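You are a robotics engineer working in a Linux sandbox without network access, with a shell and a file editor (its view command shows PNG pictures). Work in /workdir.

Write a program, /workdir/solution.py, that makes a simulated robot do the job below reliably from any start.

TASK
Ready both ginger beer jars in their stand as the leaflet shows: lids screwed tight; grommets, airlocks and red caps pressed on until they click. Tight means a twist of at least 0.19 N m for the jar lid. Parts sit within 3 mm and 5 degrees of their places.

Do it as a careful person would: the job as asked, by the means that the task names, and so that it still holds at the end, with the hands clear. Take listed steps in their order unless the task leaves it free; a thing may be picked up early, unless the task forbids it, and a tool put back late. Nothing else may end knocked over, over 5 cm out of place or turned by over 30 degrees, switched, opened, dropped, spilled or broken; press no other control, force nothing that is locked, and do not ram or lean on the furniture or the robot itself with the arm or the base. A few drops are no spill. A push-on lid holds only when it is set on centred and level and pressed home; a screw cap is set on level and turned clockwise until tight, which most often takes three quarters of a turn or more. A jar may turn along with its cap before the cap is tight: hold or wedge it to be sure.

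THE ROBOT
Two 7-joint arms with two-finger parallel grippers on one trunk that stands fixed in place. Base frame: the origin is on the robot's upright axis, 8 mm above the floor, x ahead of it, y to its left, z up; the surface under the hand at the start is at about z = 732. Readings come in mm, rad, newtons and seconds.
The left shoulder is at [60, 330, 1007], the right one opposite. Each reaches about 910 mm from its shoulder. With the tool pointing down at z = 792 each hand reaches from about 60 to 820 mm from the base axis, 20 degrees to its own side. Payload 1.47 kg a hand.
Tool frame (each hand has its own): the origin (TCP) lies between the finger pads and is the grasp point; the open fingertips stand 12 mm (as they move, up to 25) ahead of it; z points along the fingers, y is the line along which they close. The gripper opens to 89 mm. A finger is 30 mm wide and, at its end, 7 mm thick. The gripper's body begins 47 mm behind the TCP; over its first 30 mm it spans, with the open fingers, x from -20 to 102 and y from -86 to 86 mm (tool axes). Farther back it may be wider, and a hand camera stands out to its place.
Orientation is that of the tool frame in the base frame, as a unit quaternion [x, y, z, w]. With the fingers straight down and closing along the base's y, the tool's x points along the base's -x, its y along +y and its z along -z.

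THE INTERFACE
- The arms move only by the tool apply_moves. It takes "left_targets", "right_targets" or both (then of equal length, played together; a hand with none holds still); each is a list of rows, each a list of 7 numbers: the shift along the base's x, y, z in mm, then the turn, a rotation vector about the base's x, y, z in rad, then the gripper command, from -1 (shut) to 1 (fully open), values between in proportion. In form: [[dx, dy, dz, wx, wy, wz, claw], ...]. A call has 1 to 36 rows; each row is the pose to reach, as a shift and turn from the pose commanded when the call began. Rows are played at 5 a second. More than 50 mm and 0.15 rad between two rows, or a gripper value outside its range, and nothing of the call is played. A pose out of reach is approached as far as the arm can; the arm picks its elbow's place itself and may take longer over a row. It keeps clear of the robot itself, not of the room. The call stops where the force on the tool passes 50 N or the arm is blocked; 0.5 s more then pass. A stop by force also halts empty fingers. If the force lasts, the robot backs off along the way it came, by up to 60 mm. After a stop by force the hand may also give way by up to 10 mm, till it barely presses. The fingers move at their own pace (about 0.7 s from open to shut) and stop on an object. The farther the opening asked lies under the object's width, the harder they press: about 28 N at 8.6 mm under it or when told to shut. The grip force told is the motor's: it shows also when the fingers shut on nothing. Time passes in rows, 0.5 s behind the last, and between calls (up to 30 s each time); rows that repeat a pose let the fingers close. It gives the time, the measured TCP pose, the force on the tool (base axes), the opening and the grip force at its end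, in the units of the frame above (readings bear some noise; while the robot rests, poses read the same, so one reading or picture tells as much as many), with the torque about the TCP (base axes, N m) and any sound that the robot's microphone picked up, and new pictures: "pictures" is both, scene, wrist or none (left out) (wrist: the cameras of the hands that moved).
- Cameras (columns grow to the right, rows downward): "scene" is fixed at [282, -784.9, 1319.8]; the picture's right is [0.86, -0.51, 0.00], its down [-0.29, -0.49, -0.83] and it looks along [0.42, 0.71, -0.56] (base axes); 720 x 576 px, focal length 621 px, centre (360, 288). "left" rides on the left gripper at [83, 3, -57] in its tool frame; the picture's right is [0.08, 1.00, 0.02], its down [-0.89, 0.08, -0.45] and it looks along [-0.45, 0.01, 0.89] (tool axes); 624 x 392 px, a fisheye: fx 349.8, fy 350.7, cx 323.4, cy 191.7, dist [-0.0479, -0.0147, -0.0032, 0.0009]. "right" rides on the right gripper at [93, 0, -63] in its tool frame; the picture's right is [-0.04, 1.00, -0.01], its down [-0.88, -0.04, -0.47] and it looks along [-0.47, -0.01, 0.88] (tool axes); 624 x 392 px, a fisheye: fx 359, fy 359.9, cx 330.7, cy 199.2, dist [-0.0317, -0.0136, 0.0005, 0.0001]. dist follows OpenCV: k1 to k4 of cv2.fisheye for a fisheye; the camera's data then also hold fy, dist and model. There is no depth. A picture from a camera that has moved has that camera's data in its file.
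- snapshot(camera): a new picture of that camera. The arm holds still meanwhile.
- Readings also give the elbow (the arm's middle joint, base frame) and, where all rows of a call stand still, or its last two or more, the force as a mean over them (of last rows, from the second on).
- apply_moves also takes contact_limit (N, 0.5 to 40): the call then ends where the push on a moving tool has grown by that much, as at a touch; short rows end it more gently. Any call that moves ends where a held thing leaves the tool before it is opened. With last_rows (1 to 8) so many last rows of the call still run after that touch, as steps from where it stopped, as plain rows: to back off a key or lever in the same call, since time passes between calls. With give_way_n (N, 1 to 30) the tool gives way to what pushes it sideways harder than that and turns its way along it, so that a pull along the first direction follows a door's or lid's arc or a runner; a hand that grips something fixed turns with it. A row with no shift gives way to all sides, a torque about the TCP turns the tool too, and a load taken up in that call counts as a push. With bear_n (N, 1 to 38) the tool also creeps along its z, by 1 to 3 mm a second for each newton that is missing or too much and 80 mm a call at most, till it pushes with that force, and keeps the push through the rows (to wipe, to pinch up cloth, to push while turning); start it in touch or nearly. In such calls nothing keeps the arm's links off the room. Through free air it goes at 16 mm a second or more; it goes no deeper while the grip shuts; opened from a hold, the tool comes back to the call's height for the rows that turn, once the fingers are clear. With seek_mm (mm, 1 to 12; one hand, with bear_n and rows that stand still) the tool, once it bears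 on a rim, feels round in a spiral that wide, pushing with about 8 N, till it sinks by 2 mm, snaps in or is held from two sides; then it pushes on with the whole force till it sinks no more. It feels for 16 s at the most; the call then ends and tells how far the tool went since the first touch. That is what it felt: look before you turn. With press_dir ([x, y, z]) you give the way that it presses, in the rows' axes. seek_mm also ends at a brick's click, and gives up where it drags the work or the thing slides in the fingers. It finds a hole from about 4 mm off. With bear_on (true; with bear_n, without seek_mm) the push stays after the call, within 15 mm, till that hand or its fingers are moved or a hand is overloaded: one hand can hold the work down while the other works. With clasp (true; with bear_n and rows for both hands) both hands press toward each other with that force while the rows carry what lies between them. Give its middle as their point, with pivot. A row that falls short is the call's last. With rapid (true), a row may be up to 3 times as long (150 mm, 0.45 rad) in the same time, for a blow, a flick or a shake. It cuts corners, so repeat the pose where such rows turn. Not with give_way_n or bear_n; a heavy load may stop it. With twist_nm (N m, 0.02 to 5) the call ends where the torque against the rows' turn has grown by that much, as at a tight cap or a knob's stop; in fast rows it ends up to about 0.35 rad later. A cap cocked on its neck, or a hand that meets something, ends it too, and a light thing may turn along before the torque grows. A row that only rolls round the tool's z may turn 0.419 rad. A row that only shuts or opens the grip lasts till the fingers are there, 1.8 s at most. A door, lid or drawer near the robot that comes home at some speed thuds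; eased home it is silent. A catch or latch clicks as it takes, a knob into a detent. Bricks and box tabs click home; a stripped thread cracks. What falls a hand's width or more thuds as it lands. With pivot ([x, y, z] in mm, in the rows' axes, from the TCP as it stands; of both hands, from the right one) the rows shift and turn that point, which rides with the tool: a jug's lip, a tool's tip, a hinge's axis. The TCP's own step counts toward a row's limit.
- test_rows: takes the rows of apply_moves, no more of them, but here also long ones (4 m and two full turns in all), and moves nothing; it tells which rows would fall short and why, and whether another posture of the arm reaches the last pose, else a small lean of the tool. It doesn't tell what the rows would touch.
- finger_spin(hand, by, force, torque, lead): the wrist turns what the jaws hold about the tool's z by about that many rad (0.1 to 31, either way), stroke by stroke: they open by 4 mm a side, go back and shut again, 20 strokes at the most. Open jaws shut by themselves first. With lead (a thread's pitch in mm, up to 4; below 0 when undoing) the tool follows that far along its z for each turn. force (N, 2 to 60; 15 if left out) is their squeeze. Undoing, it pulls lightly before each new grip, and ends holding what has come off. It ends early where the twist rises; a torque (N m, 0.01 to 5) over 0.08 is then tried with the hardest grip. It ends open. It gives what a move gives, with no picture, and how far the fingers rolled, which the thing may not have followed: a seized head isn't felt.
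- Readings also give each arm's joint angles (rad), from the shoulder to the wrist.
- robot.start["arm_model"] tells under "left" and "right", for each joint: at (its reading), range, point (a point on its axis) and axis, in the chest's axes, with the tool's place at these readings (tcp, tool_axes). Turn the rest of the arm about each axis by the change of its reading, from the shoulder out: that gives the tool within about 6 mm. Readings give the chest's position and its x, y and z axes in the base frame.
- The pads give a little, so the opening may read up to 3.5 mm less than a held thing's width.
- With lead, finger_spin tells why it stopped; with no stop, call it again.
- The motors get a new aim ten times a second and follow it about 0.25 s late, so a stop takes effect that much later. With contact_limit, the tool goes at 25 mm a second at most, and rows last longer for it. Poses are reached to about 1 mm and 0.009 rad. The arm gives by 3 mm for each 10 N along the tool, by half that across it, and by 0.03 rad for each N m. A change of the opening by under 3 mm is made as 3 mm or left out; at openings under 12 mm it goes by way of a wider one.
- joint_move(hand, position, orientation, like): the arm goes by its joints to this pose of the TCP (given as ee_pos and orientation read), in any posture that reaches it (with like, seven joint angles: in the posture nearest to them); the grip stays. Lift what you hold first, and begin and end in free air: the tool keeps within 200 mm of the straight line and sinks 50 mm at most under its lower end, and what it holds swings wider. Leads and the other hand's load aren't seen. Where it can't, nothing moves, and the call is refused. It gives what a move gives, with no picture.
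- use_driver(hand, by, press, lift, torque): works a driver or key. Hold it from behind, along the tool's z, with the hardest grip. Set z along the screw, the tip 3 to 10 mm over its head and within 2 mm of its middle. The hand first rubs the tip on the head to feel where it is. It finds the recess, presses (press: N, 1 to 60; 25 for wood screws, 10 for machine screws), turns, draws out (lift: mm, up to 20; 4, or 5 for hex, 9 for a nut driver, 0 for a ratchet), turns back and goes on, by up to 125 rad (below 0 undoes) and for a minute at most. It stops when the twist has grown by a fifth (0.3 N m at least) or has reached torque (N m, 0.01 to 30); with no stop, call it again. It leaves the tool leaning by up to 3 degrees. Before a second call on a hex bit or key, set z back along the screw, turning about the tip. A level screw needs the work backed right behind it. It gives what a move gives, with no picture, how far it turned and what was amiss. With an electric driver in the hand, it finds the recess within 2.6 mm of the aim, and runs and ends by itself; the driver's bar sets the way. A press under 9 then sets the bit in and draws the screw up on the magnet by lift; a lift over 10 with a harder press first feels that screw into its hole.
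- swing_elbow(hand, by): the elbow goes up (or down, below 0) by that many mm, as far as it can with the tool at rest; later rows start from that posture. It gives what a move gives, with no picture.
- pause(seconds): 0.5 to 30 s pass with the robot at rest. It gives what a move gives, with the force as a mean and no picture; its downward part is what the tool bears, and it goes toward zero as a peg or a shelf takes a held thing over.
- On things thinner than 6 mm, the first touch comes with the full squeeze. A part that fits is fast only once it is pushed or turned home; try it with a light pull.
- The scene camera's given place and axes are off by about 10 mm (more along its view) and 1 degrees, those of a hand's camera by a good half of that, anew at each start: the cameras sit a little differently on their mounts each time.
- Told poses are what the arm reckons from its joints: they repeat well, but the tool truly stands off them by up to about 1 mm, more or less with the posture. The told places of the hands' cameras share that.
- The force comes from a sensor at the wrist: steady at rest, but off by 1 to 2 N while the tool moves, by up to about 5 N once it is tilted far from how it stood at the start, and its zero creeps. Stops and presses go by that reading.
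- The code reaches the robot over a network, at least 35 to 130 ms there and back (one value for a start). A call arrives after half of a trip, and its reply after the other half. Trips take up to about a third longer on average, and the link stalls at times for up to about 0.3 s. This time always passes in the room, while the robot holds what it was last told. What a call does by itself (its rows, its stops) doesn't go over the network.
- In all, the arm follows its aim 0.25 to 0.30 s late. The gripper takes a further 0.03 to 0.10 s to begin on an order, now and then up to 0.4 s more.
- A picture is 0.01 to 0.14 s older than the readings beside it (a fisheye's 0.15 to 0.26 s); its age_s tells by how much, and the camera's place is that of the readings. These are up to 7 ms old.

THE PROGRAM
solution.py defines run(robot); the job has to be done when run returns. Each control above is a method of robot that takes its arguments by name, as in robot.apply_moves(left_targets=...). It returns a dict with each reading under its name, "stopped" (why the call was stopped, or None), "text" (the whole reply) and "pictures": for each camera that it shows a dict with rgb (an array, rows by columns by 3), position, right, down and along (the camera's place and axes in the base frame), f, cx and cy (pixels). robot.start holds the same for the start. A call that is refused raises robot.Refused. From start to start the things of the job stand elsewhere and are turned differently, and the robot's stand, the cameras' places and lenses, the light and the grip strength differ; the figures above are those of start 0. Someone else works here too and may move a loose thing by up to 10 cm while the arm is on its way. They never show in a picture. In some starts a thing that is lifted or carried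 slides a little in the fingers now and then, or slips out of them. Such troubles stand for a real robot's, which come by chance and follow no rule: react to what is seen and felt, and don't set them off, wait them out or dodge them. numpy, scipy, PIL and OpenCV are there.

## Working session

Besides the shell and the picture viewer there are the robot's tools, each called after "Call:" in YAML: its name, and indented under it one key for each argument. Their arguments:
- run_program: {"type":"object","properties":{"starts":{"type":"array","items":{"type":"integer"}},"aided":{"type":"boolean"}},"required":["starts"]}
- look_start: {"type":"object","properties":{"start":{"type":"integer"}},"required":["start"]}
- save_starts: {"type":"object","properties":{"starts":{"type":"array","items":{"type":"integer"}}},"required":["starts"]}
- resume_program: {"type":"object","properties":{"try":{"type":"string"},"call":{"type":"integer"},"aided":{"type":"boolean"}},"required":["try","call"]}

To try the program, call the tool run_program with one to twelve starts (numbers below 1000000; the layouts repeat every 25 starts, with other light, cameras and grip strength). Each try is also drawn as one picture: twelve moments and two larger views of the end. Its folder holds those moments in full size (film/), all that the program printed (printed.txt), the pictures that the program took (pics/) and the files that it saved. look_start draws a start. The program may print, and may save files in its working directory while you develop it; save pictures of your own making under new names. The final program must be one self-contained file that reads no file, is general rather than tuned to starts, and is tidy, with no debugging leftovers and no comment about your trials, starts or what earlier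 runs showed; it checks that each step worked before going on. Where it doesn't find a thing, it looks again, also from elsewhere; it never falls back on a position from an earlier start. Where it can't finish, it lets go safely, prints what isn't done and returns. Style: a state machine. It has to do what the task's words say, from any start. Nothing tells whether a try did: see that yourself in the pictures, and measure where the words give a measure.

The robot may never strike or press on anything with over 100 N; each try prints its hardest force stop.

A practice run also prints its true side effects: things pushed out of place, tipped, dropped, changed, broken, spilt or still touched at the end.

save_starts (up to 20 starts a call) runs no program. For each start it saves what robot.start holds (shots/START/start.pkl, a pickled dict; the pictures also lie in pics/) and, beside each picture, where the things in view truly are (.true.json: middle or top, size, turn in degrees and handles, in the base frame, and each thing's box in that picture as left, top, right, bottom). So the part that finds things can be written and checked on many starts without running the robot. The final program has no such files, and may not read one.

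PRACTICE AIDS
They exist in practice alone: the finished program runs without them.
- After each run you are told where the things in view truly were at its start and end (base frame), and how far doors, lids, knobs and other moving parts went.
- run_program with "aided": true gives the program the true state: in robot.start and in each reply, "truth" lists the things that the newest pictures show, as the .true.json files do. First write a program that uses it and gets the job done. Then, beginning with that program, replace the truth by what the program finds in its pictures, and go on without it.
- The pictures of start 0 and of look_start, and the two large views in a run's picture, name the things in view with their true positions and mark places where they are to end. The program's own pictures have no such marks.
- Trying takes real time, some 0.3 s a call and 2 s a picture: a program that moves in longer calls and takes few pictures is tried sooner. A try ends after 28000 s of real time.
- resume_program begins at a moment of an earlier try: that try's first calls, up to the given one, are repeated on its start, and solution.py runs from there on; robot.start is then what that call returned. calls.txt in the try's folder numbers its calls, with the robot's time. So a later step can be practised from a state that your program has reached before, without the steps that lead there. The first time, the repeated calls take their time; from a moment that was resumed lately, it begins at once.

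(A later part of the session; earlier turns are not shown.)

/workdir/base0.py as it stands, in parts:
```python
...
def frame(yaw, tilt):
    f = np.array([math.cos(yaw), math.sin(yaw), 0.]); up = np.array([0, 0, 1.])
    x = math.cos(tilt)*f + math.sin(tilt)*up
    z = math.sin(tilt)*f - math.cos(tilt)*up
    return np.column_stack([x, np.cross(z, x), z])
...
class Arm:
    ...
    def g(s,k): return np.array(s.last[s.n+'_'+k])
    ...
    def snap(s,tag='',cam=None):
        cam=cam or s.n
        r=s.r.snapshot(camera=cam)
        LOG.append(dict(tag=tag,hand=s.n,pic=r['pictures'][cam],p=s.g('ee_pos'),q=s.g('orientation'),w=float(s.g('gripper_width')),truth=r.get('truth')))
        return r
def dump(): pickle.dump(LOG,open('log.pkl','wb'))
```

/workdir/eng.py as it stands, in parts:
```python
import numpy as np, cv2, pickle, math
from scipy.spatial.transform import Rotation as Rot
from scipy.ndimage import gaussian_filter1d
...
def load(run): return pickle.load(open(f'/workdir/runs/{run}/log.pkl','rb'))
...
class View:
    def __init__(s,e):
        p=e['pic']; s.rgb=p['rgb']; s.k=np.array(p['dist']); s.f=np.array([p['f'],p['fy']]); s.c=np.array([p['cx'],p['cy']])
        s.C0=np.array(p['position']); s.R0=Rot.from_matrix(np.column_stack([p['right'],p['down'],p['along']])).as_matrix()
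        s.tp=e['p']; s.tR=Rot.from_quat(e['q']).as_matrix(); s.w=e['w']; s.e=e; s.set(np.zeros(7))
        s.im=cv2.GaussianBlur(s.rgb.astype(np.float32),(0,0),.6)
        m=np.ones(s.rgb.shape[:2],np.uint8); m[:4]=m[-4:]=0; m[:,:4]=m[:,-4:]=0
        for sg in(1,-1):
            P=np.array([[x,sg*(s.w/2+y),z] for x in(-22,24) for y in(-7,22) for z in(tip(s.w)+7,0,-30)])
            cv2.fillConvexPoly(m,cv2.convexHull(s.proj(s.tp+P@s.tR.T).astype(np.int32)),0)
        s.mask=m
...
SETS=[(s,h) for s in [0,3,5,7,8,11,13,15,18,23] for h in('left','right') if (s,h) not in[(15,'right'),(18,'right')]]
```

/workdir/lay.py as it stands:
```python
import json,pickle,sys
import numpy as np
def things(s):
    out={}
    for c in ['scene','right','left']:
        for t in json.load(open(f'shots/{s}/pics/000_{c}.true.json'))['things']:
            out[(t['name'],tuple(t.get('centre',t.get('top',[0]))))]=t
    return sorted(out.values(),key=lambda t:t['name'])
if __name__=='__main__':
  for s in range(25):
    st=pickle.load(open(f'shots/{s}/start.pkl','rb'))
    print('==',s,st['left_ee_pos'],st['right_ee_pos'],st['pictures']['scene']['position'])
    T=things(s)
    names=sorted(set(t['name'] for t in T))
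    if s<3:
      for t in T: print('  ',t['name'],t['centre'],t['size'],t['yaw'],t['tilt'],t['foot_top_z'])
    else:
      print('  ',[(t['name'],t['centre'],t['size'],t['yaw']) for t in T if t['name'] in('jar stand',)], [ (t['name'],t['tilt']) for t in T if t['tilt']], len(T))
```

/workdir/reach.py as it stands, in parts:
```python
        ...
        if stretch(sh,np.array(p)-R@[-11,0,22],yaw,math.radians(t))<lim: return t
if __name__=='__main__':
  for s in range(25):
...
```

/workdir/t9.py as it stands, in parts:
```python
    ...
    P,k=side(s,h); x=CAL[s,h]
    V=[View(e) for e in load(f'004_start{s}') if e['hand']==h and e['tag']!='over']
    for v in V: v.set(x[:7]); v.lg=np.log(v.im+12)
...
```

View /workdir/v/m.png

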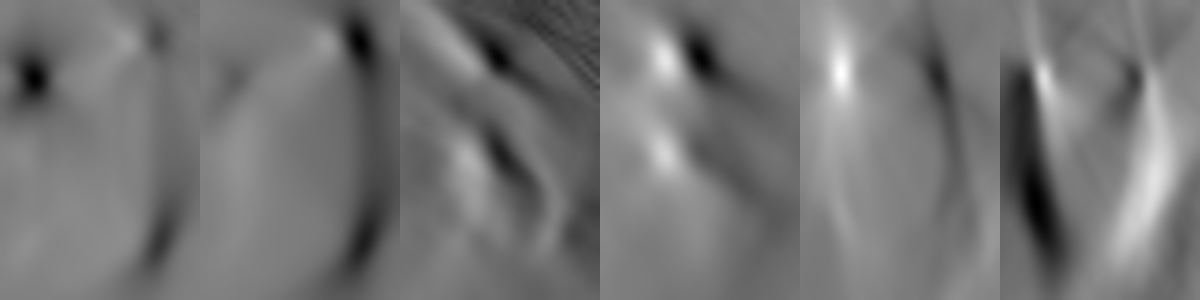

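```bash
cd /workdir && cat > reach2.py <<'E'
from lay import *
import math
from base0 import frame
def posture(sh,p,yaw,tilt):
    R=frame(yaw,tilt); z=R[:,2]; v=np.array(p)-R@[-9,0,21]-247*z-sh
    side=v-(v@z)*z; w=v-76*side/np.linalg.norm(side); d=np.linalg.norm(w)
    a=math.acos(min(1,(d*d+351.2**2-297.7**2)/(2*d*351.2)))
    pitch=math.asin(w[2]/d)-a-.2225
    f=w[:2]/np.linalg.norm(w[:2])
    return d,pitch-math.atan2(z[2],z[:2]@f)
def rad(sh,p): return math.atan2(p[1]-sh[1],p[0]-sh[0])
def need(sh,p,dy=0,lim=636):
    for t in range(0,90):
        if posture(sh,p,rad(sh,p)+dy,math.radians(t))[0]<lim: return t
H={'starter jar':(75,125,.6),'glass weight':(18,150,0),'jar lid':(8,135,.45),'grommet':(10,150,0),'airlock':(55,200,0),'airlock float':(25,215,0),'dust cap':(6,195,0)}
for s in range(25):
    T=things(s); st=[t for t in T if t['name']=='jar stand'][0]
    a=math.radians(st['yaw']); u=np.array([math.cos(a),math.sin(a),0]); u*=np.sign(u[1])
    for sg in(1,-1):
        sh=np.array([60,330*sg,1007.]); pk=np.array(st['centre'])+sg*50*u; z0=st['foot_top_z'][0]+10; o=[]
        for n,(h0,h1,dy) in H.items():
            t=[t for t in T if t['name']==n and (t['centre'][1]-st['centre'][1])*sg>0][0]; p=[*t['centre'][:2],z0+h0]
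            th=max(need(sh,[*p[:2],z0+h0+90],dy*(h0>70)),need(sh,[*pk[:2],z0+h1],dy))
            o.append((n[-4:],th,round(math.degrees(posture(sh,p,rad(sh,p),math.radians(th))[1]))))
        if min(b for _,_,b in o)<15: print(s,sg,' '.join(f'{n}:{t}/{b}' for n,t,b in o))
E
python3 reach2.py
cat base0.py > solution.py; cat >> solution.py <<'E'
def run(robot):
    sys.stdout=open('out.txt','w',buffering=1)
    np.set_printoptions(suppress=True,precision=2,linewidth=200)
    L=Arm(robot,'left')
    def go(tag,*a,**k):
        L.go(*a,v=False,**k); print(tag,L.g('joint angles'),L.g('elbow').round(),L.g('ee_pos')-L.p,[l for l in L.last['text'].split('\n') if not l.startswith(('left_','right_','chest','clock','left joints','right joints'))])
    rad=lambda p:math.atan2(p[1]-330,p[0]-60)
    go('roll',[560,200,1020],-.2,.3)
    lid=np.array([635,56,775.]); pk=np.array([760,-75,900.]); gr=np.array([642,118,790.])
    for dy in (0,.3,-.6,.8):
        go('up',lid+[0,0,130],rad(lid)+dy,.58); go('down',lid); go('up',lid+[0,0,130]); go('pocket',pk,rad(pk))
    print('pause'); 
    for i in range(2): L.last=robot.pause(seconds=.5); print(L.g('ee_pos')-L.p)
    rng=np.random.default_rng(0)
    for i in range(6):
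        goal=pk+rng.uniform(-20,0,3)*[1,-1,1]; L.go(goal,v=False,hold=2); e=[L.g('ee_pos')-goal]
        for k in range(3):
            L.p=L.g('ee_pos'); L.go(goal,v=False,hold=2); e.append(L.g('ee_pos')-goal)
        print(*e)
    r=robot.swing_elbow(hand='left',by=100); print(r['left_joint angles'],r['left_elbow'],r['text'][:200])
E
```

```text
3 1  jar:35/16 ight:29/8  lid:32/-6 mmet:29/-2 lock:31/17 loat:32/3  cap:31/3
4 -1  jar:30/24 ight:25/14  lid:28/-3 mmet:25/3 lock:28/26 loat:29/8  cap:27/13
7 1  jar:31/15 ight:27/8  lid:29/-5 mmet:27/-1 lock:29/16 loat:30/4  cap:29/1
9 -1  jar:30/26 ight:25/17  lid:28/0 mmet:25/4 lock:28/32 loat:29/10  cap:28/16
17 1  jar:27/33 ight:20/31  lid:21/19 mmet:20/13 lock:22/38 loat:23/19  cap:22/20
20 1  jar:34/23 ight:23/18  lid:24/6 mmet:23/8 lock:25/32 loat:26/16  cap:25/12
22 -1  jar:23/37 ight:20/22  lid:22/7 mmet:20/11 lock:23/30 loat:24/16  cap:23/20
23 1  jar:25/35 ight:22/26  lid:23/12 mmet:22/11 lock:24/31 loat:25/16  cap:24/18
```

Call:
run_program:
  starts: [3]
  aided: true

```text
start 3: the program ran to its end; ended at 70 s after 44 calls; force stops 0; side effects: none; picture: runs/006_start3/film.png
truly, at the start (base frame, mm): jar stand middle [750.0, -123.0, 748.0], turned -110.0 degrees; starter jar middle [798.0, 64.0, 792.0], turned 97.0 degrees; glass weight middle [689.0, 33.0, 750.0], turned -145.0 degrees; airlock float middle [725.0, 141.0, 754.0], turned 65.0 degrees; starter jar middle [704.0, -315.0, 792.0], turned 35.0 degrees; glass weight middle [619.0, -298.0, 750.0], turned 130.0 degrees; airlock float middle [640.0, -350.0, 754.0], turned 63.0 degrees; jar lid middle [635.0, 56.0, 747.0], turned -106.0 degrees; grommet middle [642.0, 118.0, 747.0], turned -161.0 degrees;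 airlock middle [791.0, 148.0, 772.0], turned -154.0 degrees; dust cap middle [743.0, 212.0, 746.0], turned 158.0 degrees; jar lid middle [554.0, -268.0, 747.0], turned -167.0 degrees; grommet middle [525.0, -368.0, 747.0], turned -149.0 degrees; airlock middle [702.0, -378.0, 772.0], turned -57.0 degrees; dust cap middle [637.0, -409.0, 746.0], turned -61.0 degrees; parts board middle [715.0, 117.0, 741.0], turned -94.0 degrees
truly, at the end (base frame, mm): jar stand middle [750.0, -123.0, 748.0], turned -110.0 degrees; starter jar middle [798.0, 64.0, 792.0], turned 97.0 degrees; glass weight middle [689.0, 33.0, 750.0], turned -145.0 degrees; airlock float middle [725.0, 141.0, 754.0], turned 65.0 degrees; starter jar middle [704.0, -315.0, 792.0], turned 35.0 degrees; glass weight middle [619.0, -298.0, 750.0], turned 130.0 degrees; airlock float middle [640.0, -350.0, 754.0], turned 63.0 degrees; jar lid middle [635.0, 56.0, 747.0], turned -106.0 degrees; grommet middle [642.0, 118.0, 747.0], turned -161.0 degrees; airlock middle [791.0, 148.0, 772.0], turned -154.0 degrees; dust cap middle [743.0, 212.0, 746.0], turned 158.0 degrees; jar lid middle [554.0, -268.0, 747.0], turned -167.0 degrees; grommet middle [525.0, -368.0, 747.0], turned -149.0 degrees; airlock middle [702.0, -378.0, 772.0], turned -57.0 degrees; dust cap middle [637.0, -409.0, 746.0], turned -61.0 degrees; leaflet middle [950.0, -79.0, 856.0], turned -99.0 degrees
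```

```bash
cd /workdir && cut -c1-260 runs/006_start3/out.txt
```

```text
roll [-0.07 -0.09  0.32  2.09  0.02  0.84  0.04] [  83.  315. 1303.] [-0.1 -0.3  0.1] []
up [ 0.14  0.36  0.29  2.03 -0.35  0.2   0.27] [ 206.  295. 1264.] [0.4 0.3 0.8] []
down [ 0.4   0.64 -0.03  2.02 -0.48 -0.1   0.43] [ 260.  247. 1211.] [-0.6  0.1  0. ] []
up [ 0.14  0.36  0.29  2.03 -0.36  0.2   0.27] [ 206.  294. 1264.] [-0.3  0.3 -0.1] []
pocket [ 0.36  0.96  0.28  1.06 -0.36  0.58  0.17] [ 306.  222. 1135.] [ 0.2 -0.2  0.1] []
up [ 0.45  0.35 -0.01  1.99 -0.59  0.29  0.82] [ 195.  265. 1264.] [-0.2 -0.5 -0.7] []
down [ 0.67  0.65 -0.3   1.96 -0.8  -0.    1.13] [ 241.  208. 1209.] [-0.1 -0.6 -0.2] []
up [ 0.45  0.35 -0.01  1.99 -0.59  0.29  0.82] [ 194.  266. 1265.] [-0.7  0.1  0. ] []
pocket [ 0.35  0.96  0.3   1.06 -0.38  0.58  0.19] [ 307.  224. 1135.] [-0.4 -0.4 -0.1] []
up [-0.49  0.6   0.96  1.94 -0.22  0.39 -0.6 ] [ 248.  382. 1232.] [-0.7 -0.6  0.3] []
down [-0.3   0.83  0.71  1.94 -0.33  0.14 -0.6 ] [ 302.  370. 1176.] [ 0.1 -0.2  0.4] []
up [-0.49  0.6   0.95  1.93 -0.21  0.4  -0.61] [ 248.  381. 1232.] [0.4 0.3 0.3] []
pocket [ 0.35  0.95  0.3   1.06 -0.37  0.58  0.18] [ 307.  223. 1135.] [-0.3  0.   0.1] []
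up [ 0.76  0.43 -0.25  1.82 -0.63  0.63  1.37] [ 190.  223. 1253.] [0.  0.1 0.1] []
down [ 0.77  0.68 -0.28  1.82 -0.78  0.41  1.61] [ 231.  186. 1203.] [-0.2 -0.3  0. ] []
up [ 0.73  0.42 -0.2   1.81 -0.65  0.64  1.38] [ 192.  227. 1253.] [ 0.4 -0.2  0.8] []
pocket [ 0.35  0.96  0.31  1.06 -0.38  0.59  0.18] [ 307.  224. 1134.] [ 0.1 -0.3 -0.2] []
pause
[ 0.1 -0.4  0.2]
[ 0.1 -0.3  0.1]
[ 0.06  0.4  -0.12] [ 0.06  0.3  -0.12] [-0.64 -0.7  -0.02] [ 0.06  0.2  -0.42]
[ 0.17 -0.13  0.64] [ 0.17  0.17 -1.06] [ 0.07 -0.13  0.44] [ 0.07 -0.13  0.24]
[-0.13 -0.41  0.63] [-0.03 -0.41 -0.37] [-0.13  1.49 -0.17] [ 0.07 -0.51  0.03]
[ 0.2  -0.58 -0.05] [ 0.2  -0.58  0.05] [0.1  0.72 0.45] [-0.5   0.02  0.75]
[-0.65 -0.73  0.21] [ 0.15 -0.23  0.21] [ 0.15 -0.23  0.31] [-0.65  0.77 -0.69]
[ 0.19  1.36 -0.43] [-0.51 -0.74 -0.63] [0.19 0.26 0.97] [ 0.29  0.26 -1.23]
[0.342, 0.895, 0.286, 1.199, -0.387, 0.51, 0.22] [300.2, 228.9, 1150.9] clock: 70.4
left_ee_pos: [743.8, -72.0, 889.8]
left_orientation: [0.925, -0.249, 0.276, 0.074]
left_contact_force: [0.0, 0.1, -0.2]
left_torque: [-0.01, 0.0, -0.01]
left_gripper_width: 88.8
left_gripp
```

```bash
mkdir -p /workdir/src && cd /workdir/src && cat > p1_vision.py <<'E'
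"""Ready two ginger beer jars in their stand, step by step as the leaflet shows.

Each hand serves the pocket on its own side. It works with its camera on the far
side and its fingers leaning forward, so that it reaches far and looks straight down.
Lengths are in mm, angles in rad. The parts' measures are nominal: their common scale
and the height of the boards are measured when the hand cameras are calibrated.
"""
import math
from dataclasses import dataclass, replace
from enum import Enum, auto

import cv2
import numpy as np
from scipy.ndimage import gaussian_filter1d, maximum_filter
from scipy.spatial.transform import Rotation

UP = np.array([0.0, 0.0, 1.0])
ZERO = np.zeros(3)
LEVEL = np.eye(3)


# ---------------------------------------------------------------- geometry

def turned(vector):
    return Rotation.from_rotvec(vector).as_matrix()


def heading(yaw):
    return np.array([math.cos(yaw), math.sin(yaw), 0.0])


def bearing(vector):
    return math.atan2(vector[1], vector[0])


def wrapped(angle, period=2 * math.pi):
    return (angle + period / 2) % period - period / 2


def span(vector):
    """The horizontal length of a vector."""
    return math.hypot(vector[0], vector[1])


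def at_height(point, z):
    return np.array([point[0], point[1], z])


def grid(centre, reach, step, first=LEVEL[0], second=LEVEL[1]):
    """A square lattice of points round a centre, as rows by columns by 3."""
    ticks = step * np.arange(-round(reach / step), round(reach / step) + 1)
    return centre + ticks[:, None, None] * first + ticks[None, :, None] * second


def fingertip(width):
    """How far the fingertips stand ahead of the TCP; the jaws swing on 55 mm links."""
    return math.sqrt(55.0 ** 2 - (width / 2 - 9.3) ** 2) - 32.1


# ---------------------------------------------------------------- shapes

# Colour channels, as weights on the logarithms of red, green and blue.
LIGHT = (1 / 3, 1 / 3, 1 / 3)
WHITISH = (0.0, 0.0, 1.0)
REDDISH = (1.0, -1.0, 0.0)
GREENISH = (-1.0, 1.0, 0.0)
BLUISH = (-1.0, 0.0, 1.0)
ANY_COLOUR = None


@dataclass
class Edge:
    """Points along a visible edge. Where its wall faces the eye, `low` shows, else `high`."""
    low: np.ndarray
    high: np.ndarray
    outward: np.ndarray
    along: np.ndarray
    channel: tuple
    step: float     # by how much the channel should at least be greater inside


def upright_edge(plan, angles, low, high, channel, step):
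    outward = np.array([heading(a) for a in angles])
    return Edge(plan + low * UP, plan + high * UP, outward, np.cross(UP, outward), channel, step)


def ring(radius, low, high, channel, step, count=40):
    angles = np.arange(count) * 2 * math.pi / count
    plan = radius * np.array([heading(a) for a in angles])
    return upright_edge(plan, angles, low, high, channel, step)


def square(half, low, high, channel, step, middle=0.0, corner=4.0, count=10):
    angles = np.repeat(np.arange(4), count) * math.pi / 2
    ticks = np.tile(np.linspace(corner - half, half - corner, count), 4)
    plan = np.array([half * heading(a) + t * heading(a + math.pi / 2) for a, t in zip(angles, ticks)])
    return upright_edge(plan + middle * LEVEL[0], angles, low, high, channel, step)


def finger_edges(width):
    """The outline of both fingers as the hand's own camera sees it, in the tool frame."""
    strokes = [((16.3, 2.5, 0), (16.3, 5.9, 0), (0, 0, 1), 4),
               ((16.3, 6.9, -1.5), (16.3, 6.9, -12), (0, 1, 0), 8),
               ((8.2, 9.4, -8.7), (8.2, 12.9, -8.7), (0, 0, 1), 4),
               ((8.2, 13.9, -10.2), (8.2, 13.9, -20), (0, 1, 0), 6),
               ((13.3, 0.1, 1.2), (-9.7, 0.1, 1.2), (0, 0, 1), 8)]
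    root = np.array([0, width / 2, fingertip(width)])
    points, outward, along = [], [], []
    for mirror in (np.array([1, 1, 1]), np.array([1, -1, 1])):
        for start, end, out, count in strokes:
            way = np.subtract(end, start) * mirror
            points += list((np.linspace(start, end, count) + root) * mirror)
            outward += [out * mirror] * count
            along += [way / np.linalg.norm(way)] * count
    points = np.array(points)
    return [Edge(points, points, np.array(outward, float), np.array(along), LIGHT, -0.8)]


POCKET_OFFSET = 52.0    # from the stand's middle to a pocket's

EDGES = {
    "stand": [square(half, 28, 28, LIGHT, step, middle)
              for middle in (POCKET_OFFSET, -POCKET_OFFSET) for half, step in ((30, -0.4), (42, 0.3))],
    "jar": [ring(24, 110, 110, BLUISH, 0.12), ring(21.2, 110, 110, BLUISH, -0.1),
            ring(21.2, 94, 94, BLUISH, -0.1)],
    "weight": [ring(19.45, 3, 9, GREENISH, 0.25)],
    "lid": [ring(28.5, 16, 16, WHITISH, 0.35), ring(7.9, 15.4, 15.4, WHITISH, -0.5, 20)],
    "grommet": [ring(11.7, 6, 14.6, LIGHT, -0.9)],
    "airlock": [ring(16.1, 22.5, 68, BLUISH, 0.2), ring(4.1, 59, 59, LIGHT, 0.2, 20)],
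    "float": [ring(9.9, 0, 29, BLUISH, 0.8)],
    "cap": [ring(18.75, 0, 11.2, REDDISH, 0.55)],
}
JAR_BODY = [square(29, 0, 94, ANY_COLOUR, 0.25, corner=7), square(29, 94, 94, ANY_COLOUR, 0.25, corner=7)]


@dataclass
class Body:
    """A shape at a pose: `foot` is the middle of its underside."""
    edges: list
    foot: np.ndarray
    axes: np.ndarray
    scale: float

    def point(self, local):
        return self.foot + self.scale * np.asarray(local) @ self.axes.T

    def moved(self, shift, turn=ZERO, about=ZERO):
        """The body turned about its own point `about`, then shifted."""
        pivot, rotation = self.point(about), turned(turn)
        return replace(self, foot=pivot + rotation @ (self.foot - pivot) + shift, axes=rotation @ self.axes)

    def showing(self, edge, eye):
        """The local points of an edge that make the outline from this eye."""
        eye = (eye - self.foot) @ self.axes / self.scale
        facing = np.sum((eye - edge.low) * edge.outward, axis=1) > 0
        return np.where(facing[:, None], edge.low, edge.high)

    @property
    def yaw(self):
        return bearing(self.axes[:, 0])

    @property
    def lean(self):
        return math.acos(min(1.0, self.axes[2, 2]))


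# ---------------------------------------------------------------- seeing

def told_axes(shot):
    axes = np.column_stack([shot["right"], shot["down"], shot["along"]])
    return Rotation.from_matrix(axes).as_matrix()


class HandCamera:
    """How a camera is told to sit on its hand, and the correction found for that."""

    def __init__(self, shot, tcp, tool):
        self.tcp = (tcp - shot["position"]) @ told_axes(shot)
        self.tool = told_axes(shot).T @ tool
        self.shift = ZERO
        self.turn = LEVEL
        self.doubt = 9.0    # how far off the fingers may show


class Picture:
    """A picture from a hand camera, with the tool's pose and opening at that moment."""

    def __init__(self, shot, camera, width):
        self.camera, self.width = camera, width
        self.told_eye, self.told_axes = np.array(shot["position"]), told_axes(shot)
        self.tcp = self.told_eye + self.told_axes @ camera.tcp
        self.tool = self.told_axes @ camera.tool
        self.focal = np.array([shot["f"], shot["fy"]], np.float32)
        self.centre = np.array([shot["cx"], shot["cy"]], np.float32)
        self.lens = [float(k) for k in shot["dist"]]
        self.colour = cv2.GaussianBlur(shot["rgb"].astype(np.float32), (0, 0), 0.6) + 12
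        self.log = np.log(self.colour)
        self.uncover()
        self.cover_fingers()

    @property
    def eye(self):
        return self.told_eye + self.told_axes @ self.camera.shift

    @property
    def axes(self):
        return self.told_axes @ self.camera.turn

    def pixels(self, rays):
        """Where rays, given in the camera's axes, fall in the fisheye picture."""
        off = np.sqrt(rays[..., 0] ** 2 + rays[..., 1] ** 2) + 1e-6
        angle = np.arctan2(off, rays[..., 2])
        k, a2 = self.lens, angle * angle
        stretch = angle * (1 + a2 * (k[0] + a2 * (k[1] + a2 * (k[2] + a2 * k[3])))) / off
        stretch[angle > 1.25] = 1e3
        return rays[..., :2] * stretch[..., None] * self.focal + self.centre

    def project(self, points):
        return self.pixels((np.atleast_2d(points) - self.eye) @ self.axes)

    def uncover(self):
        self.clear = np.zeros(self.colour.shape[:2], np.uint8)
        self.clear[3:-3, 3:-3] = 1

    def cover(self, points):
        """Leave out of all searches what lies in the outline of these points."""
        outline = cv2.convexHull(np.clip(self.project(points), -2000, 2000).astype(np.int32))
        cv2.fillConvexPoly(self.clear, outline, 0)

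    def cover_fingers(self):
        doubt, tip = self.camera.doubt, fingertip(self.width)
        for side in (1, -1):
            for front, thick, end in ((16.3, 7, 0), (13.3, 1, 1.2), (8.2, 14, -8.7), (12, 30, -28)):
                block = [(x, side * (self.width / 2 + y), z) for x in (-15 - doubt, front + doubt)
                         for y in (-doubt, thick + doubt) for z in (tip + end + doubt, -22)]
                self.cover(self.tcp + np.array(block) @ self.tool.T)

    def fingers(self):
        return Body(finger_edges(self.width), self.tcp, self.tool, 1.0)


def sample(image, pixels, how=cv2.INTER_LINEAR):
    """The image's values at a 2-D array of pixel places."""
    return cv2.remap(image, np.asarray(pixels, np.float32), None, how)


def colour_change(change):
    """The size of a change of log colour; hue counts more than shade."""
    shade = change.mean(axis=-1, keepdims=True)
    return np.sqrt(shade[..., 0] ** 2 + 6 * np.sum((change - shade) ** 2, axis=-1))


def likeness(body, feet, pictures, band=1.3, thin=2):
    """For each trial foot, how well (0 to 1) the body's edges show in the pictures."""
    places = feet.reshape(-1, 3)
    total, seen = np.zeros(len(places)), np.zeros(len(places))
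    count = sum(len(edge.low[::thin]) for edge in body.edges)
    for picture in pictures:
        to_camera = (body.axes.T @ picture.axes).astype(np.float32)
        for edge in body.edges:
            low, high, outward = (a[::thin].astype(np.float32) for a in (edge.low, edge.high, edge.outward))
            low, high = low * np.float32(body.scale), high * np.float32(body.scale)
            image = picture.log if edge.channel is None else picture.log @ np.float32(edge.channel)
            across = np.float32(band) * outward @ to_camera
            for begin in range(0, len(places), 4000):
                batch = slice(begin, begin + 4000)
                eye = ((picture.eye - places[batch]) @ body.axes).astype(np.float32)
                facing = eye @ outward.T > np.sum(low * outward, axis=1)
                rays = np.where(facing[..., None], low @ to_camera, high @ to_camera) - (eye @ to_camera)[:, None]
                inner, outer = picture.pixels(rays - across), picture.pixels(rays + across)
                clear = sample(picture.clear, inner) & sample(picture.clear, outer)
                change = sample(image, inner) - sample(image, outer)
                change = colour_change(change) if edge.channel is None else change
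                total[batch] += np.sum(np.clip(change / edge.step, -1, 1) * clear, axis=1)
                seen[batch] += clear.sum(axis=1)
    return (total / np.maximum(seen, 0.5 * count * math.sqrt(len(pictures)))).reshape(feet.shape[:-1])


def search(body, pictures, reach, step=2.0, yaws=(0.0,), band=1.3, thin=2):
    """The best match of the body within `reach` of its place, level, and its likeness."""
    feet, best = grid(body.foot, reach, step), (body, -1.0)
    for yaw in yaws:
        trial = body.moved(ZERO, yaw * UP)
        scores = likeness(trial, feet, pictures, band, thin)
        index = np.unravel_index(scores.argmax(), scores.shape)
        if scores[index] > best[1]:
            best = replace(trial, foot=feet[index]), float(scores[index])
    return best


def trace(body, picture, reach):
    """Follow each edge point across its edge to the sharpest change within `reach` pixels.

    Returns the local points that found one, its pixels, the normals there, and the
    number of points that were in view.
    """
    ticks = np.arange(-reach - 2.5, reach + 2.6, 0.5)
    marks, in_view = [(np.zeros((0, 3)), np.zeros((0, 2)), np.zeros((0, 2)))], 0
    for edge in body.edges:
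        local = body.showing(edge, picture.eye)
        pixel, ahead, outside = (picture.project(body.point(local + 0.1 * way))
                                 for way in (0, edge.along, edge.outward))
        normal = (ahead - pixel)[:, ::-1] * (1, -1)
        normal /= np.linalg.norm(normal, axis=1, keepdims=True) + 1e-9
        normal *= np.sign(np.sum((outside - pixel) * normal, axis=1, keepdims=True))
        line = pixel[:, None] + normal[:, None] * ticks[None, :, None]
        clear = sample(picture.clear, line).min(axis=1) > 0
        if clear.sum() < 4:
            continue
        in_view += int(clear.sum())
        colour = sample(picture.colour, line[clear], cv2.INTER_CUBIC)
        fall = -2 * gaussian_filter1d(colour, 1.2, order=1, axis=1)[:, 4:-4]
        if edge.channel is None:
            sharp = colour_change(fall / colour.mean(axis=1, keepdims=True)) / edge.step
        else:
            # A hue is taken against the part's own colour, so that its shading makes no edge.
            is_hue = abs(sum(edge.channel)) < 0.1
            own = np.median(colour[:, 0] if is_hue else colour.mean(axis=1), axis=0)
            sharp = fall / own @ edge.channel / edge.step
        peak = np.argmax(sharp * np.exp(-0.25 * (ticks[4:-4] / reach) ** 2), axis=1)
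        peak, rows = peak.clip(1, sharp.shape[1] - 2), np.arange(len(sharp))
        before, top, after = (sharp[rows, peak + i] for i in (-1, 0, 1))
        fine = 0.25 * (before - after) / np.minimum(before - 2 * top + after, -1e-6)
        good = (top > 0.12) & (np.abs(fine) < 1)
        found = pixel[clear] + normal[clear] * (ticks[4:-4][peak] + fine)[:, None]
        marks.append((local[clear][good], found[good], normal[clear][good]))
    return (*(np.concatenate(column) for column in zip(*marks)), in_view)


def fit_edges(arrange, spread, reaches, begin=None):
    """Find the numbers for which the edges lie best on those in the pictures.

    arrange(numbers) gives (body, picture) pairs; `spread` tells how far each number
    may plausibly be from zero. Returns the numbers and each pair's share of fitting points.
    """
    spread = np.asarray(spread, float)
    numbers = np.zeros(len(spread)) if begin is None else np.array(begin, float)
    unit = np.eye(len(spread))

    def misses(trial):
        return [np.sum((picture.project(body.point(local)) - found) * normal, axis=1)
                for (body, picture), (local, found, normal, _) in zip(arrange(trial), marks)]

    for reach in reaches:
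        marks = [trace(body, picture, reach) for body, picture in arrange(numbers)]
        miss = np.concatenate(misses(numbers))
        slope = np.array([np.concatenate(misses(numbers + 1e-3 * spread * u)) - miss for u in unit]).T * 1e3
        change, weight = np.zeros(len(spread)), np.ones(len(miss))
        for _ in range(6):
            change = -np.linalg.solve(slope.T @ (slope * weight[:, None]) + unit,
                                      slope.T @ (weight * miss) + numbers / spread)
            weight = 1 / (1 + (4 * (miss + slope @ change) / reach) ** 2)
        numbers = numbers + change * spread
    shares = [np.sum(np.abs(miss) < 1.2) / mark[3] if mark[3] else math.nan
              for miss, mark in zip(misses(numbers), marks)]
    return numbers, np.array(shares)


def refine(body, pictures, spread=(5, 5, 0, 0, 0, 0), reaches=(4, 3, 2), about=ZERO):
    """The body shifted and turned to fit the pictures, and the share of its edges that fit."""
    def moved(numbers):
        return body.moved(numbers[:3], numbers[3:], about)

    numbers, shares = fit_edges(lambda n: [(moved(n), picture) for picture in pictures],
                                np.maximum(spread, 1e-6), reaches)
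    return moved(numbers), mean_share(shares)


def mean_share(shares):
    shares = shares[~np.isnan(shares)]
    return float(shares.mean()) if len(shares) else 0.0


def calibrate(camera, pictures, parts):
    """Correct the camera's mount from views of its own fingers and of parts on one board.

    Returns the parts at their fitted places, height and scale, and the share of edges that fit.
    """
    def placed(numbers):
        return {name: replace(body, foot=body.foot + np.append(shift, numbers[6]), scale=body.scale + numbers[7])
                for (name, body), shift in zip(parts.items(), numbers[8:].reshape(-1, 2))}

    def arrange(numbers):
        camera.shift, camera.turn = numbers[:3], turned(numbers[3:6])
        return [(body, picture) for body in placed(numbers).values() for picture in pictures] + fingers

    spread, fingers = [6] * 3 + [0.012] * 3 + [15, 0.04] + [15] * 2 * len(parts), []
    numbers = align_roughly(arrange, np.array(spread))
    numbers, _ = fit_edges(arrange, spread, (5, 3, 2), numbers)
    for picture in pictures:
        bare = copy(picture)
        bare.uncover()
        fingers.append((picture.fingers(), bare))
    numbers, shares = fit_edges(arrange, spread, (14, 8, 4, 2, 2), numbers)
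    arrange(numbers)
    camera.doubt = 1.0
    return placed(numbers), min(mean_share(shares[:-len(fingers)]), mean_share(shares[-len(fingers):]))


def align_roughly(arrange, spread):
    """The numbers that bring each body near to where a search finds it in each picture."""
    def middle(body, picture):
        return picture.project(body.point(body.edges[0].high.mean(axis=0)))[0]

    def misses(numbers):
        pixels = [(middle(*pair) - sight) * weight for pair, sight, weight in zip(arrange(numbers), sights, weights)]
        return np.concatenate(pixels + [numbers / spread])

    sights, weights = [], []
    for body, picture in arrange(0 * spread):
        match, score = search(body, [picture], 26, step=1.5, band=2.2)
        sights.append(middle(match, picture))
        weights.append(float(score > 0.6))
    return least_squares(misses, 0 * spread, x_scale=spread, loss="soft_l1", max_nfev=30).x


E
sed -i 's/^import math$/import math\nfrom copy import copy/; s/^from scipy.spatial.transform/from scipy.optimize import least_squares\nfrom scipy.spatial.transform/' p1_vision.py
cd /workdir && cat > t10.py <<'E'
import sys,time,pickle; sys.path.insert(0,'src')
from p1_vision import *
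from eng import load,side,SETS
np.set_printoptions(linewidth=200,suppress=True,precision=1)
NM=dict(jar='starter jar',weight='glass weight',lid='jar lid',grommet='grommet',airlock='airlock',float='airlock float',cap='dust cap',stand='jar stand')
OUT={}
if __name__=='__main__':
  for s,h in SETS:
    t0=time.time()
    st=pickle.load(open(f'shots/{s}/start.pkl','rb')); P,k=side(s,h); sg=1 if h=='left' else -1
    cam=HandCamera(st['pictures'][h],np.array(st[h+'_ee_pos']),Rotation.from_quat(st[h+'_orientation']).as_matrix())
    L=[e for e in load(f'004_start{s}') if e['hand']==h]; V=[Picture(e['pic'],cam,e['w']) for e in L]
    parts={}; o=''
    c=np.mean([P[NM[n]]['centre'] for n in ('lid','cap','float','weight')],0)
    for n in ('lid','cap','float','weight','grommet'):
        b,sc=search(Body(EDGES[n],at_height(c,750),LEVEL,.97),[V[0]],170,2.5,band=2.5); e=span(b.foot-P[NM[n]]['centre']); o+=' %.2f%s'%(sc,'!' if e>20 else '')
        if sc>.6: parts[n]=b
    parts,sh=calibrate(cam,[V[i] for i in(1,3,4,6,10,11)],parts); b=list(parts.values())[0]
    print(s,h,o,'share %.2f dz %.1f ds %.3f'%(sh,b.foot[2]-P['jar lid']['foot_top_z'][0],b.scale-k),np.mean([p.foot-P[NM[n]]['centre'] for n,p in parts.items()],0)[:2],'%.1fs'%(time.time()-t0))
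    OUT[s,h]=(cam,b.foot[2],b.scale)
  pickle.dump(OUT,open('cal2.pkl','wb'))
E
OMP_NUM_THREADS=1 python3 t10.py
```

```text
0 left  1.00 0.99 0.95 0.72 1.00 share 0.92 dz -0.5 ds -0.006 [-0.1  0. ] 1.3s
0 right  1.00 0.90 0.92 0.97 0.55! share 0.80 dz 0.8 ds -0.008 [0.3 0.2] 0.8s
3 left  1.00 0.97 0.89 0.99 0.99 share 0.91 dz -0.1 ds -0.004 [0.2 1. ] 1.0s
3 right  1.00 0.83 0.90 1.00 0.60! share 0.90 dz 0.4 ds -0.002 [0.4 0.2] 1.0s
5 left  1.00 0.93 0.84 0.97 0.94 share 0.85 dz -1.4 ds -0.002 [ 0.1 -0.2] 1.0s
5 right  1.00 0.78 0.71 0.91 0.87 share 0.88 dz 0.3 ds -0.005 [-0.2  0.2] 0.8s
7 left  1.00 0.96 0.95 1.00 1.00 share 0.87 dz -2.3 ds 0.005 [-0.1 -1.4] 0.7s
7 right  1.00 0.91 0.89 1.00 0.96 share 0.90 dz 0.9 ds -0.008 [0.6 0.3] 0.8s
8 left  0.83 1.00 1.00 1.00 0.88 share 0.88 dz 0.6 ds -0.004 [ 0.4 -0. ] 0.9s
8 right  0.87 0.96 0.98 0.98 1.00 share 0.84 dz 0.7 ds -0.007 [-0.6  0.7] 1.0s
11 left  0.92 0.99 1.00 1.00 1.00 share 0.80 dz -2.5 ds 0.006 [-0.8 -0.5] 1.5s
11 right  0.79 0.97 1.00 0.78 0.98 share 0.85 dz -0.5 ds 0.001 [ 1.  -0.1] 1.1s
13 left  1.00 1.00 1.00 0.99 1.00 share 0.91 dz -0.2 ds -0.000 [ 1. -0.] 1.3s
13 right  1.00 1.00 1.00 1.00 0.60! share 0.88 dz 0.3 ds -0.002 [-0.1  0.4] 1.0s
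15 left  1.00 1.00 0.98 1.00 1.00 share 0.86 dz 0.8 ds -0.009 [0.6 0.1] 1.2s
18 left  1.00 0.93 0.91 0.88 1.00 share 0.89 dz -0.1 ds -0.002 [-0.7 -0.8] 1.1s
23 left  0.97 0.78 0.74 0.82 0.91 share 0.92 dz -1.2 ds -0.000 [0.7 1. ] 1.2s
23 right  0.47 0.69 0.73 0.96 0.53! share 0.86 dz 0.6 ds -0.011 [1. 1.] 0.9s
```

```bash
cd /workdir && cat > t11.py <<'E'
from t10 import *
C=pickle.load(open('cal2.pkl','rb'))
for s,h in SETS:
    t0=time.time(); cam,z0,k=C[s,h]; P,_=side(s,h)
    L=[e for e in load(f'004_start{s}') if e['hand']==h]; V=[Picture(e['pic'],cam,e['w']) for e in L]
    c=np.mean([P[NM[n]]['centre'] for n in ('lid','cap','float','weight')],0); o=''
    for n in('jar','airlock'):
        W=[V[i] for i in(0,1,6,7)]
        b,sc=search(Body(EDGES[n],at_height(c,z0),LEVEL,k),W,190,2); tr=np.array(P[NM[n]]['centre'])
        G=grid(at_height(c,z0),190,2); S=likeness(b,G,W); S[np.linalg.norm((G-tr)[...,:2],axis=2)<12]=0
        o+=' | %s %.2f(%.2f) e%.1f'%(n,sc,S.max(),span(b.foot-tr))
        W=[V[i] for i in((6,7,8,9) if n=='jar' else (13,))]
        b,sc=search(b,W,5,1); b,sh=refine(b,W); o+=' %.2f sh %.2f e%.1f'%(sc,sh,span(b.foot-tr))
        if n=='jar':
            ys=np.radians(np.arange(0,90,1.5)); S=np.array([likeness(replace(b,edges=JAR_BODY).moved(ZERO,y*UP),b.foot[None],W,1.2,1)[0] for y in ys]); y=ys[S.argmax()]
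            b2,sh=refine(replace(b,edges=JAR_BODY+EDGES['jar']).moved(ZERO,y*UP),W,(1,1,0,0,0,.05),(3,2,2)); ty=math.radians(P[NM[n]]['yaw'])
            o+=' yaw %.1f %.2f(%.2f) %.1f sh %.2f'%(math.degrees(wrapped(y-ty,math.pi/2)),S.max(),S[abs(wrapped(ys-y,math.pi/2))>.15].max(),math.degrees(wrapped(b2.yaw-ty,math.pi/2)),sh)
    tr=np.array(P['jar stand']['centre'])
    b,sc=search(Body(EDGES['stand'],at_height(tr+[30,20,0],z0),LEVEL,k),[V[0]],100,4,np.arange(0,math.pi,.08),3,4); o+=' | st %.2f e%.1f'%(sc,span(b.foot-tr))
    b,sc=search(b,V[-1:],6,1.5,np.arange(-.06,.07,.02),1.5); b,sh=refine(b,V[-2:],(3,3,3,0,0,.05)); o+=' %.2f sh %.2f %s %.1f'%(sc,sh,b.foot-at_height(tr,z0),math.degrees(wrapped(b.yaw-math.radians(P['jar stand']['yaw']),math.pi)))
    print(s,h[0],o,'%.1fs'%(time.time()-t0))
E
OMP_NUM_THREADS=1 python3 t11.py
```

```text
0 l  | jar 0.54(0.24) e1.0 0.73 sh 0.65 e0.8 yaw 5.0 0.68(0.66) 6.9 sh 0.54 | airlock 0.96(0.36) e1.0 1.00 sh 1.00 e0.3 | st 0.92 e2.0 0.99 sh 0.97 [-0.2  0.1 -0.8] -0.1 5.3s
0 r  | jar 0.48(0.17) e1.1 0.79 sh 0.72 e0.7 yaw 0.0 0.57(0.57) 0.9 sh 0.58 | airlock 0.84(0.31) e1.1 0.99 sh 1.00 e0.6 | st 0.96 e2.0 0.99 sh 0.94 [ 0.1  0.3 -1.6] -0.1 4.6s
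3 l  | jar 0.56(0.23) e0.5 0.79 sh 0.76 e0.4 yaw -7.0 0.69(0.66) -5.7 sh 0.60 | airlock 0.85(0.37) e1.1 1.00 sh 0.98 e1.0 | st 0.95 e2.0 0.90 sh 0.94 [ 0.3  0.2 -2.3] 0.4 3.8s
3 r  | jar 0.50(0.17) e1.8 0.75 sh 0.62 e0.5 yaw -5.0 0.59(0.59) -5.3 sh 0.48 | airlock 0.74(0.35) e0.9 1.00 sh 1.00 e1.3 | st 0.95 e2.0 1.00 sh 0.92 [ 0.6 -0.5 -0.2] 0.4 3.6s
5 l  | jar 0.49(0.21) e0.2 0.71 sh 0.74 e0.7 yaw -1.0 0.67(0.63) -3.8 sh 0.62 | airlock 0.98(0.35) e1.0 1.00 sh 1.00 e0.6 | st 0.96 e2.0 0.94 sh 0.80 [ 1.  -1.  -2.4] 0.3 4.7s
5 r  | jar 0.51(0.24) e0.5 0.74 sh 0.66 e0.7 yaw -4.0 0.60(0.58) -4.0 sh 0.51 | airlock 0.93(0.44) e1.1 1.00 sh 1.00 e1.1 | st 0.98 e2.0 0.97 sh 0.94 [-0.5 -0.2 -1.9] 0.3 4.7s
7 l  | jar 0.45(0.21) e1.0 0.80 sh 0.78 e1.0 yaw 8.0 0.58(0.57) 4.9 sh 0.60 | airlock 0.74(0.44) e2.1 1.00 sh 1.00 e0.9 | st 0.82 e10.0 0.97 sh 0.95 [-0.7 -3.4 -0.4] -0.0 4.8s
7 r  | jar 0.57(0.21) e0.5 0.71 sh 0.58 e0.5 yaw -29.5 0.55(0.54) -30.1 sh 0.50 | airlock 0.91(0.34) e0.5 1.00 sh 0.97 e1.3 | st 0.83 e2.0 0.97 sh 0.63 [ 0.1  0.7 -0.8] -0.6 4.8s
8 l  | jar 0.62(0.22) e0.5 0.79 sh 0.60 e0.3 yaw -4.0 0.67(0.63) -3.2 sh 0.54 | airlock 0.99(0.36) e0.5 1.00 sh 0.97 e0.8 | st 0.95 e2.0 0.89 sh 0.77 [ 0.9 -0.4 -2.2] 0.0 4.8s
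8 r  | jar 0.42(0.23) e0.2 0.70 sh 0.71 e0.8 yaw 0.0 0.67(0.61) -0.7 sh 0.63 | airlock 0.94(0.33) e1.6 1.00 sh 0.98 e0.8 | st 0.95 e2.0 0.99 sh 0.96 [ 0.2 -0.4 -1.8] -0.5 4.9s
11 l  | jar 0.64(0.27) e0.4 0.79 sh 0.62 e0.5 yaw -7.5 0.63(0.60) -8.2 sh 0.50 | airlock 0.95(0.33) e0.8 1.00 sh 0.98 e0.3 | st 1.00 e2.0 0.95 sh 0.82 [ 0.  -0.3  0. ] 0.3 5.0s
11 r  | jar 0.76(0.30) e1.0 0.84 sh 0.76 e0.9 yaw -8.5 0.60(0.60) -8.7 sh 0.58 | airlock 0.97(0.49) e2.1 1.00 sh 1.00 e1.6 | st 0.99 e2.0 1.00 sh 0.79 [ 0.5  0.4 -1.2] 0.3 4.0s
13 l  | jar 0.63(0.29) e1.3 0.78 sh 0.65 e0.9 yaw -3.5 0.74(0.71) -4.0 sh 0.49 | airlock 0.98(0.40) e0.9 1.00 sh 1.00 e1.3 | st 0.96 e2.0 0.94 sh 0.70 [-0.  -0.6 -1.5] 0.2 4.1s
13 r  | jar 0.57(0.27) e2.0 0.79 sh 0.61 e0.4 yaw -10.0 0.76(0.75) -8.5 sh 0.54 | airlock 0.93(0.46) e0.6 1.00 sh 0.98 e1.4 | st 0.98 e2.0 0.96 sh 0.94 [-0.6 -0.2 -1.5] 0.3 4.0s
15 l  | jar 0.68(0.27) e1.3 0.93 sh 0.73 e0.4 yaw 9.0 0.73(0.72) 10.6 sh 0.60 | airlock 0.97(0.37) e0.6 0.96 sh 1.00 e0.9 | st 0.95 e2.0 1.00 sh 0.92 [ 0.6  0.4 -0.6] 0.6 3.9s
18 l  | jar 0.65(0.27) e1.2 0.84 sh 0.82 e0.5 yaw 5.5 0.68(0.68) 5.3 sh 0.65 | airlock 0.98(0.30) e1.2 0.99 sh 1.00 e1.4 | st 0.97 e4.5 0.99 sh 0.95 [-0.3 -0.5 -1.2] -0.2 3.9s
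23 l  | jar 0.52(0.25) e1.1 0.81 sh 0.69 e0.1 yaw 1.0 0.65(0.64) 0.2 sh 0.57 | airlock 0.84(0.37) e1.8 1.00 sh 0.98 e1.1 | st 0.96 e2.0 0.99 sh 0.95 [ 0.2  0.2 -1.3] -0.5 3.4s
23 r  | jar 0.57(0.18) e0.2 0.88 sh 0.70 e0.7 yaw 1.0 0.62(0.60) 3.8 sh 0.56 | airlock 0.88(0.40) e1.2 0.97 sh 1.00 e0.4 | st 1.00 e2.0 1.00 sh 0.74 [0.8 0.1 0.2] -0.4 3.8s
```

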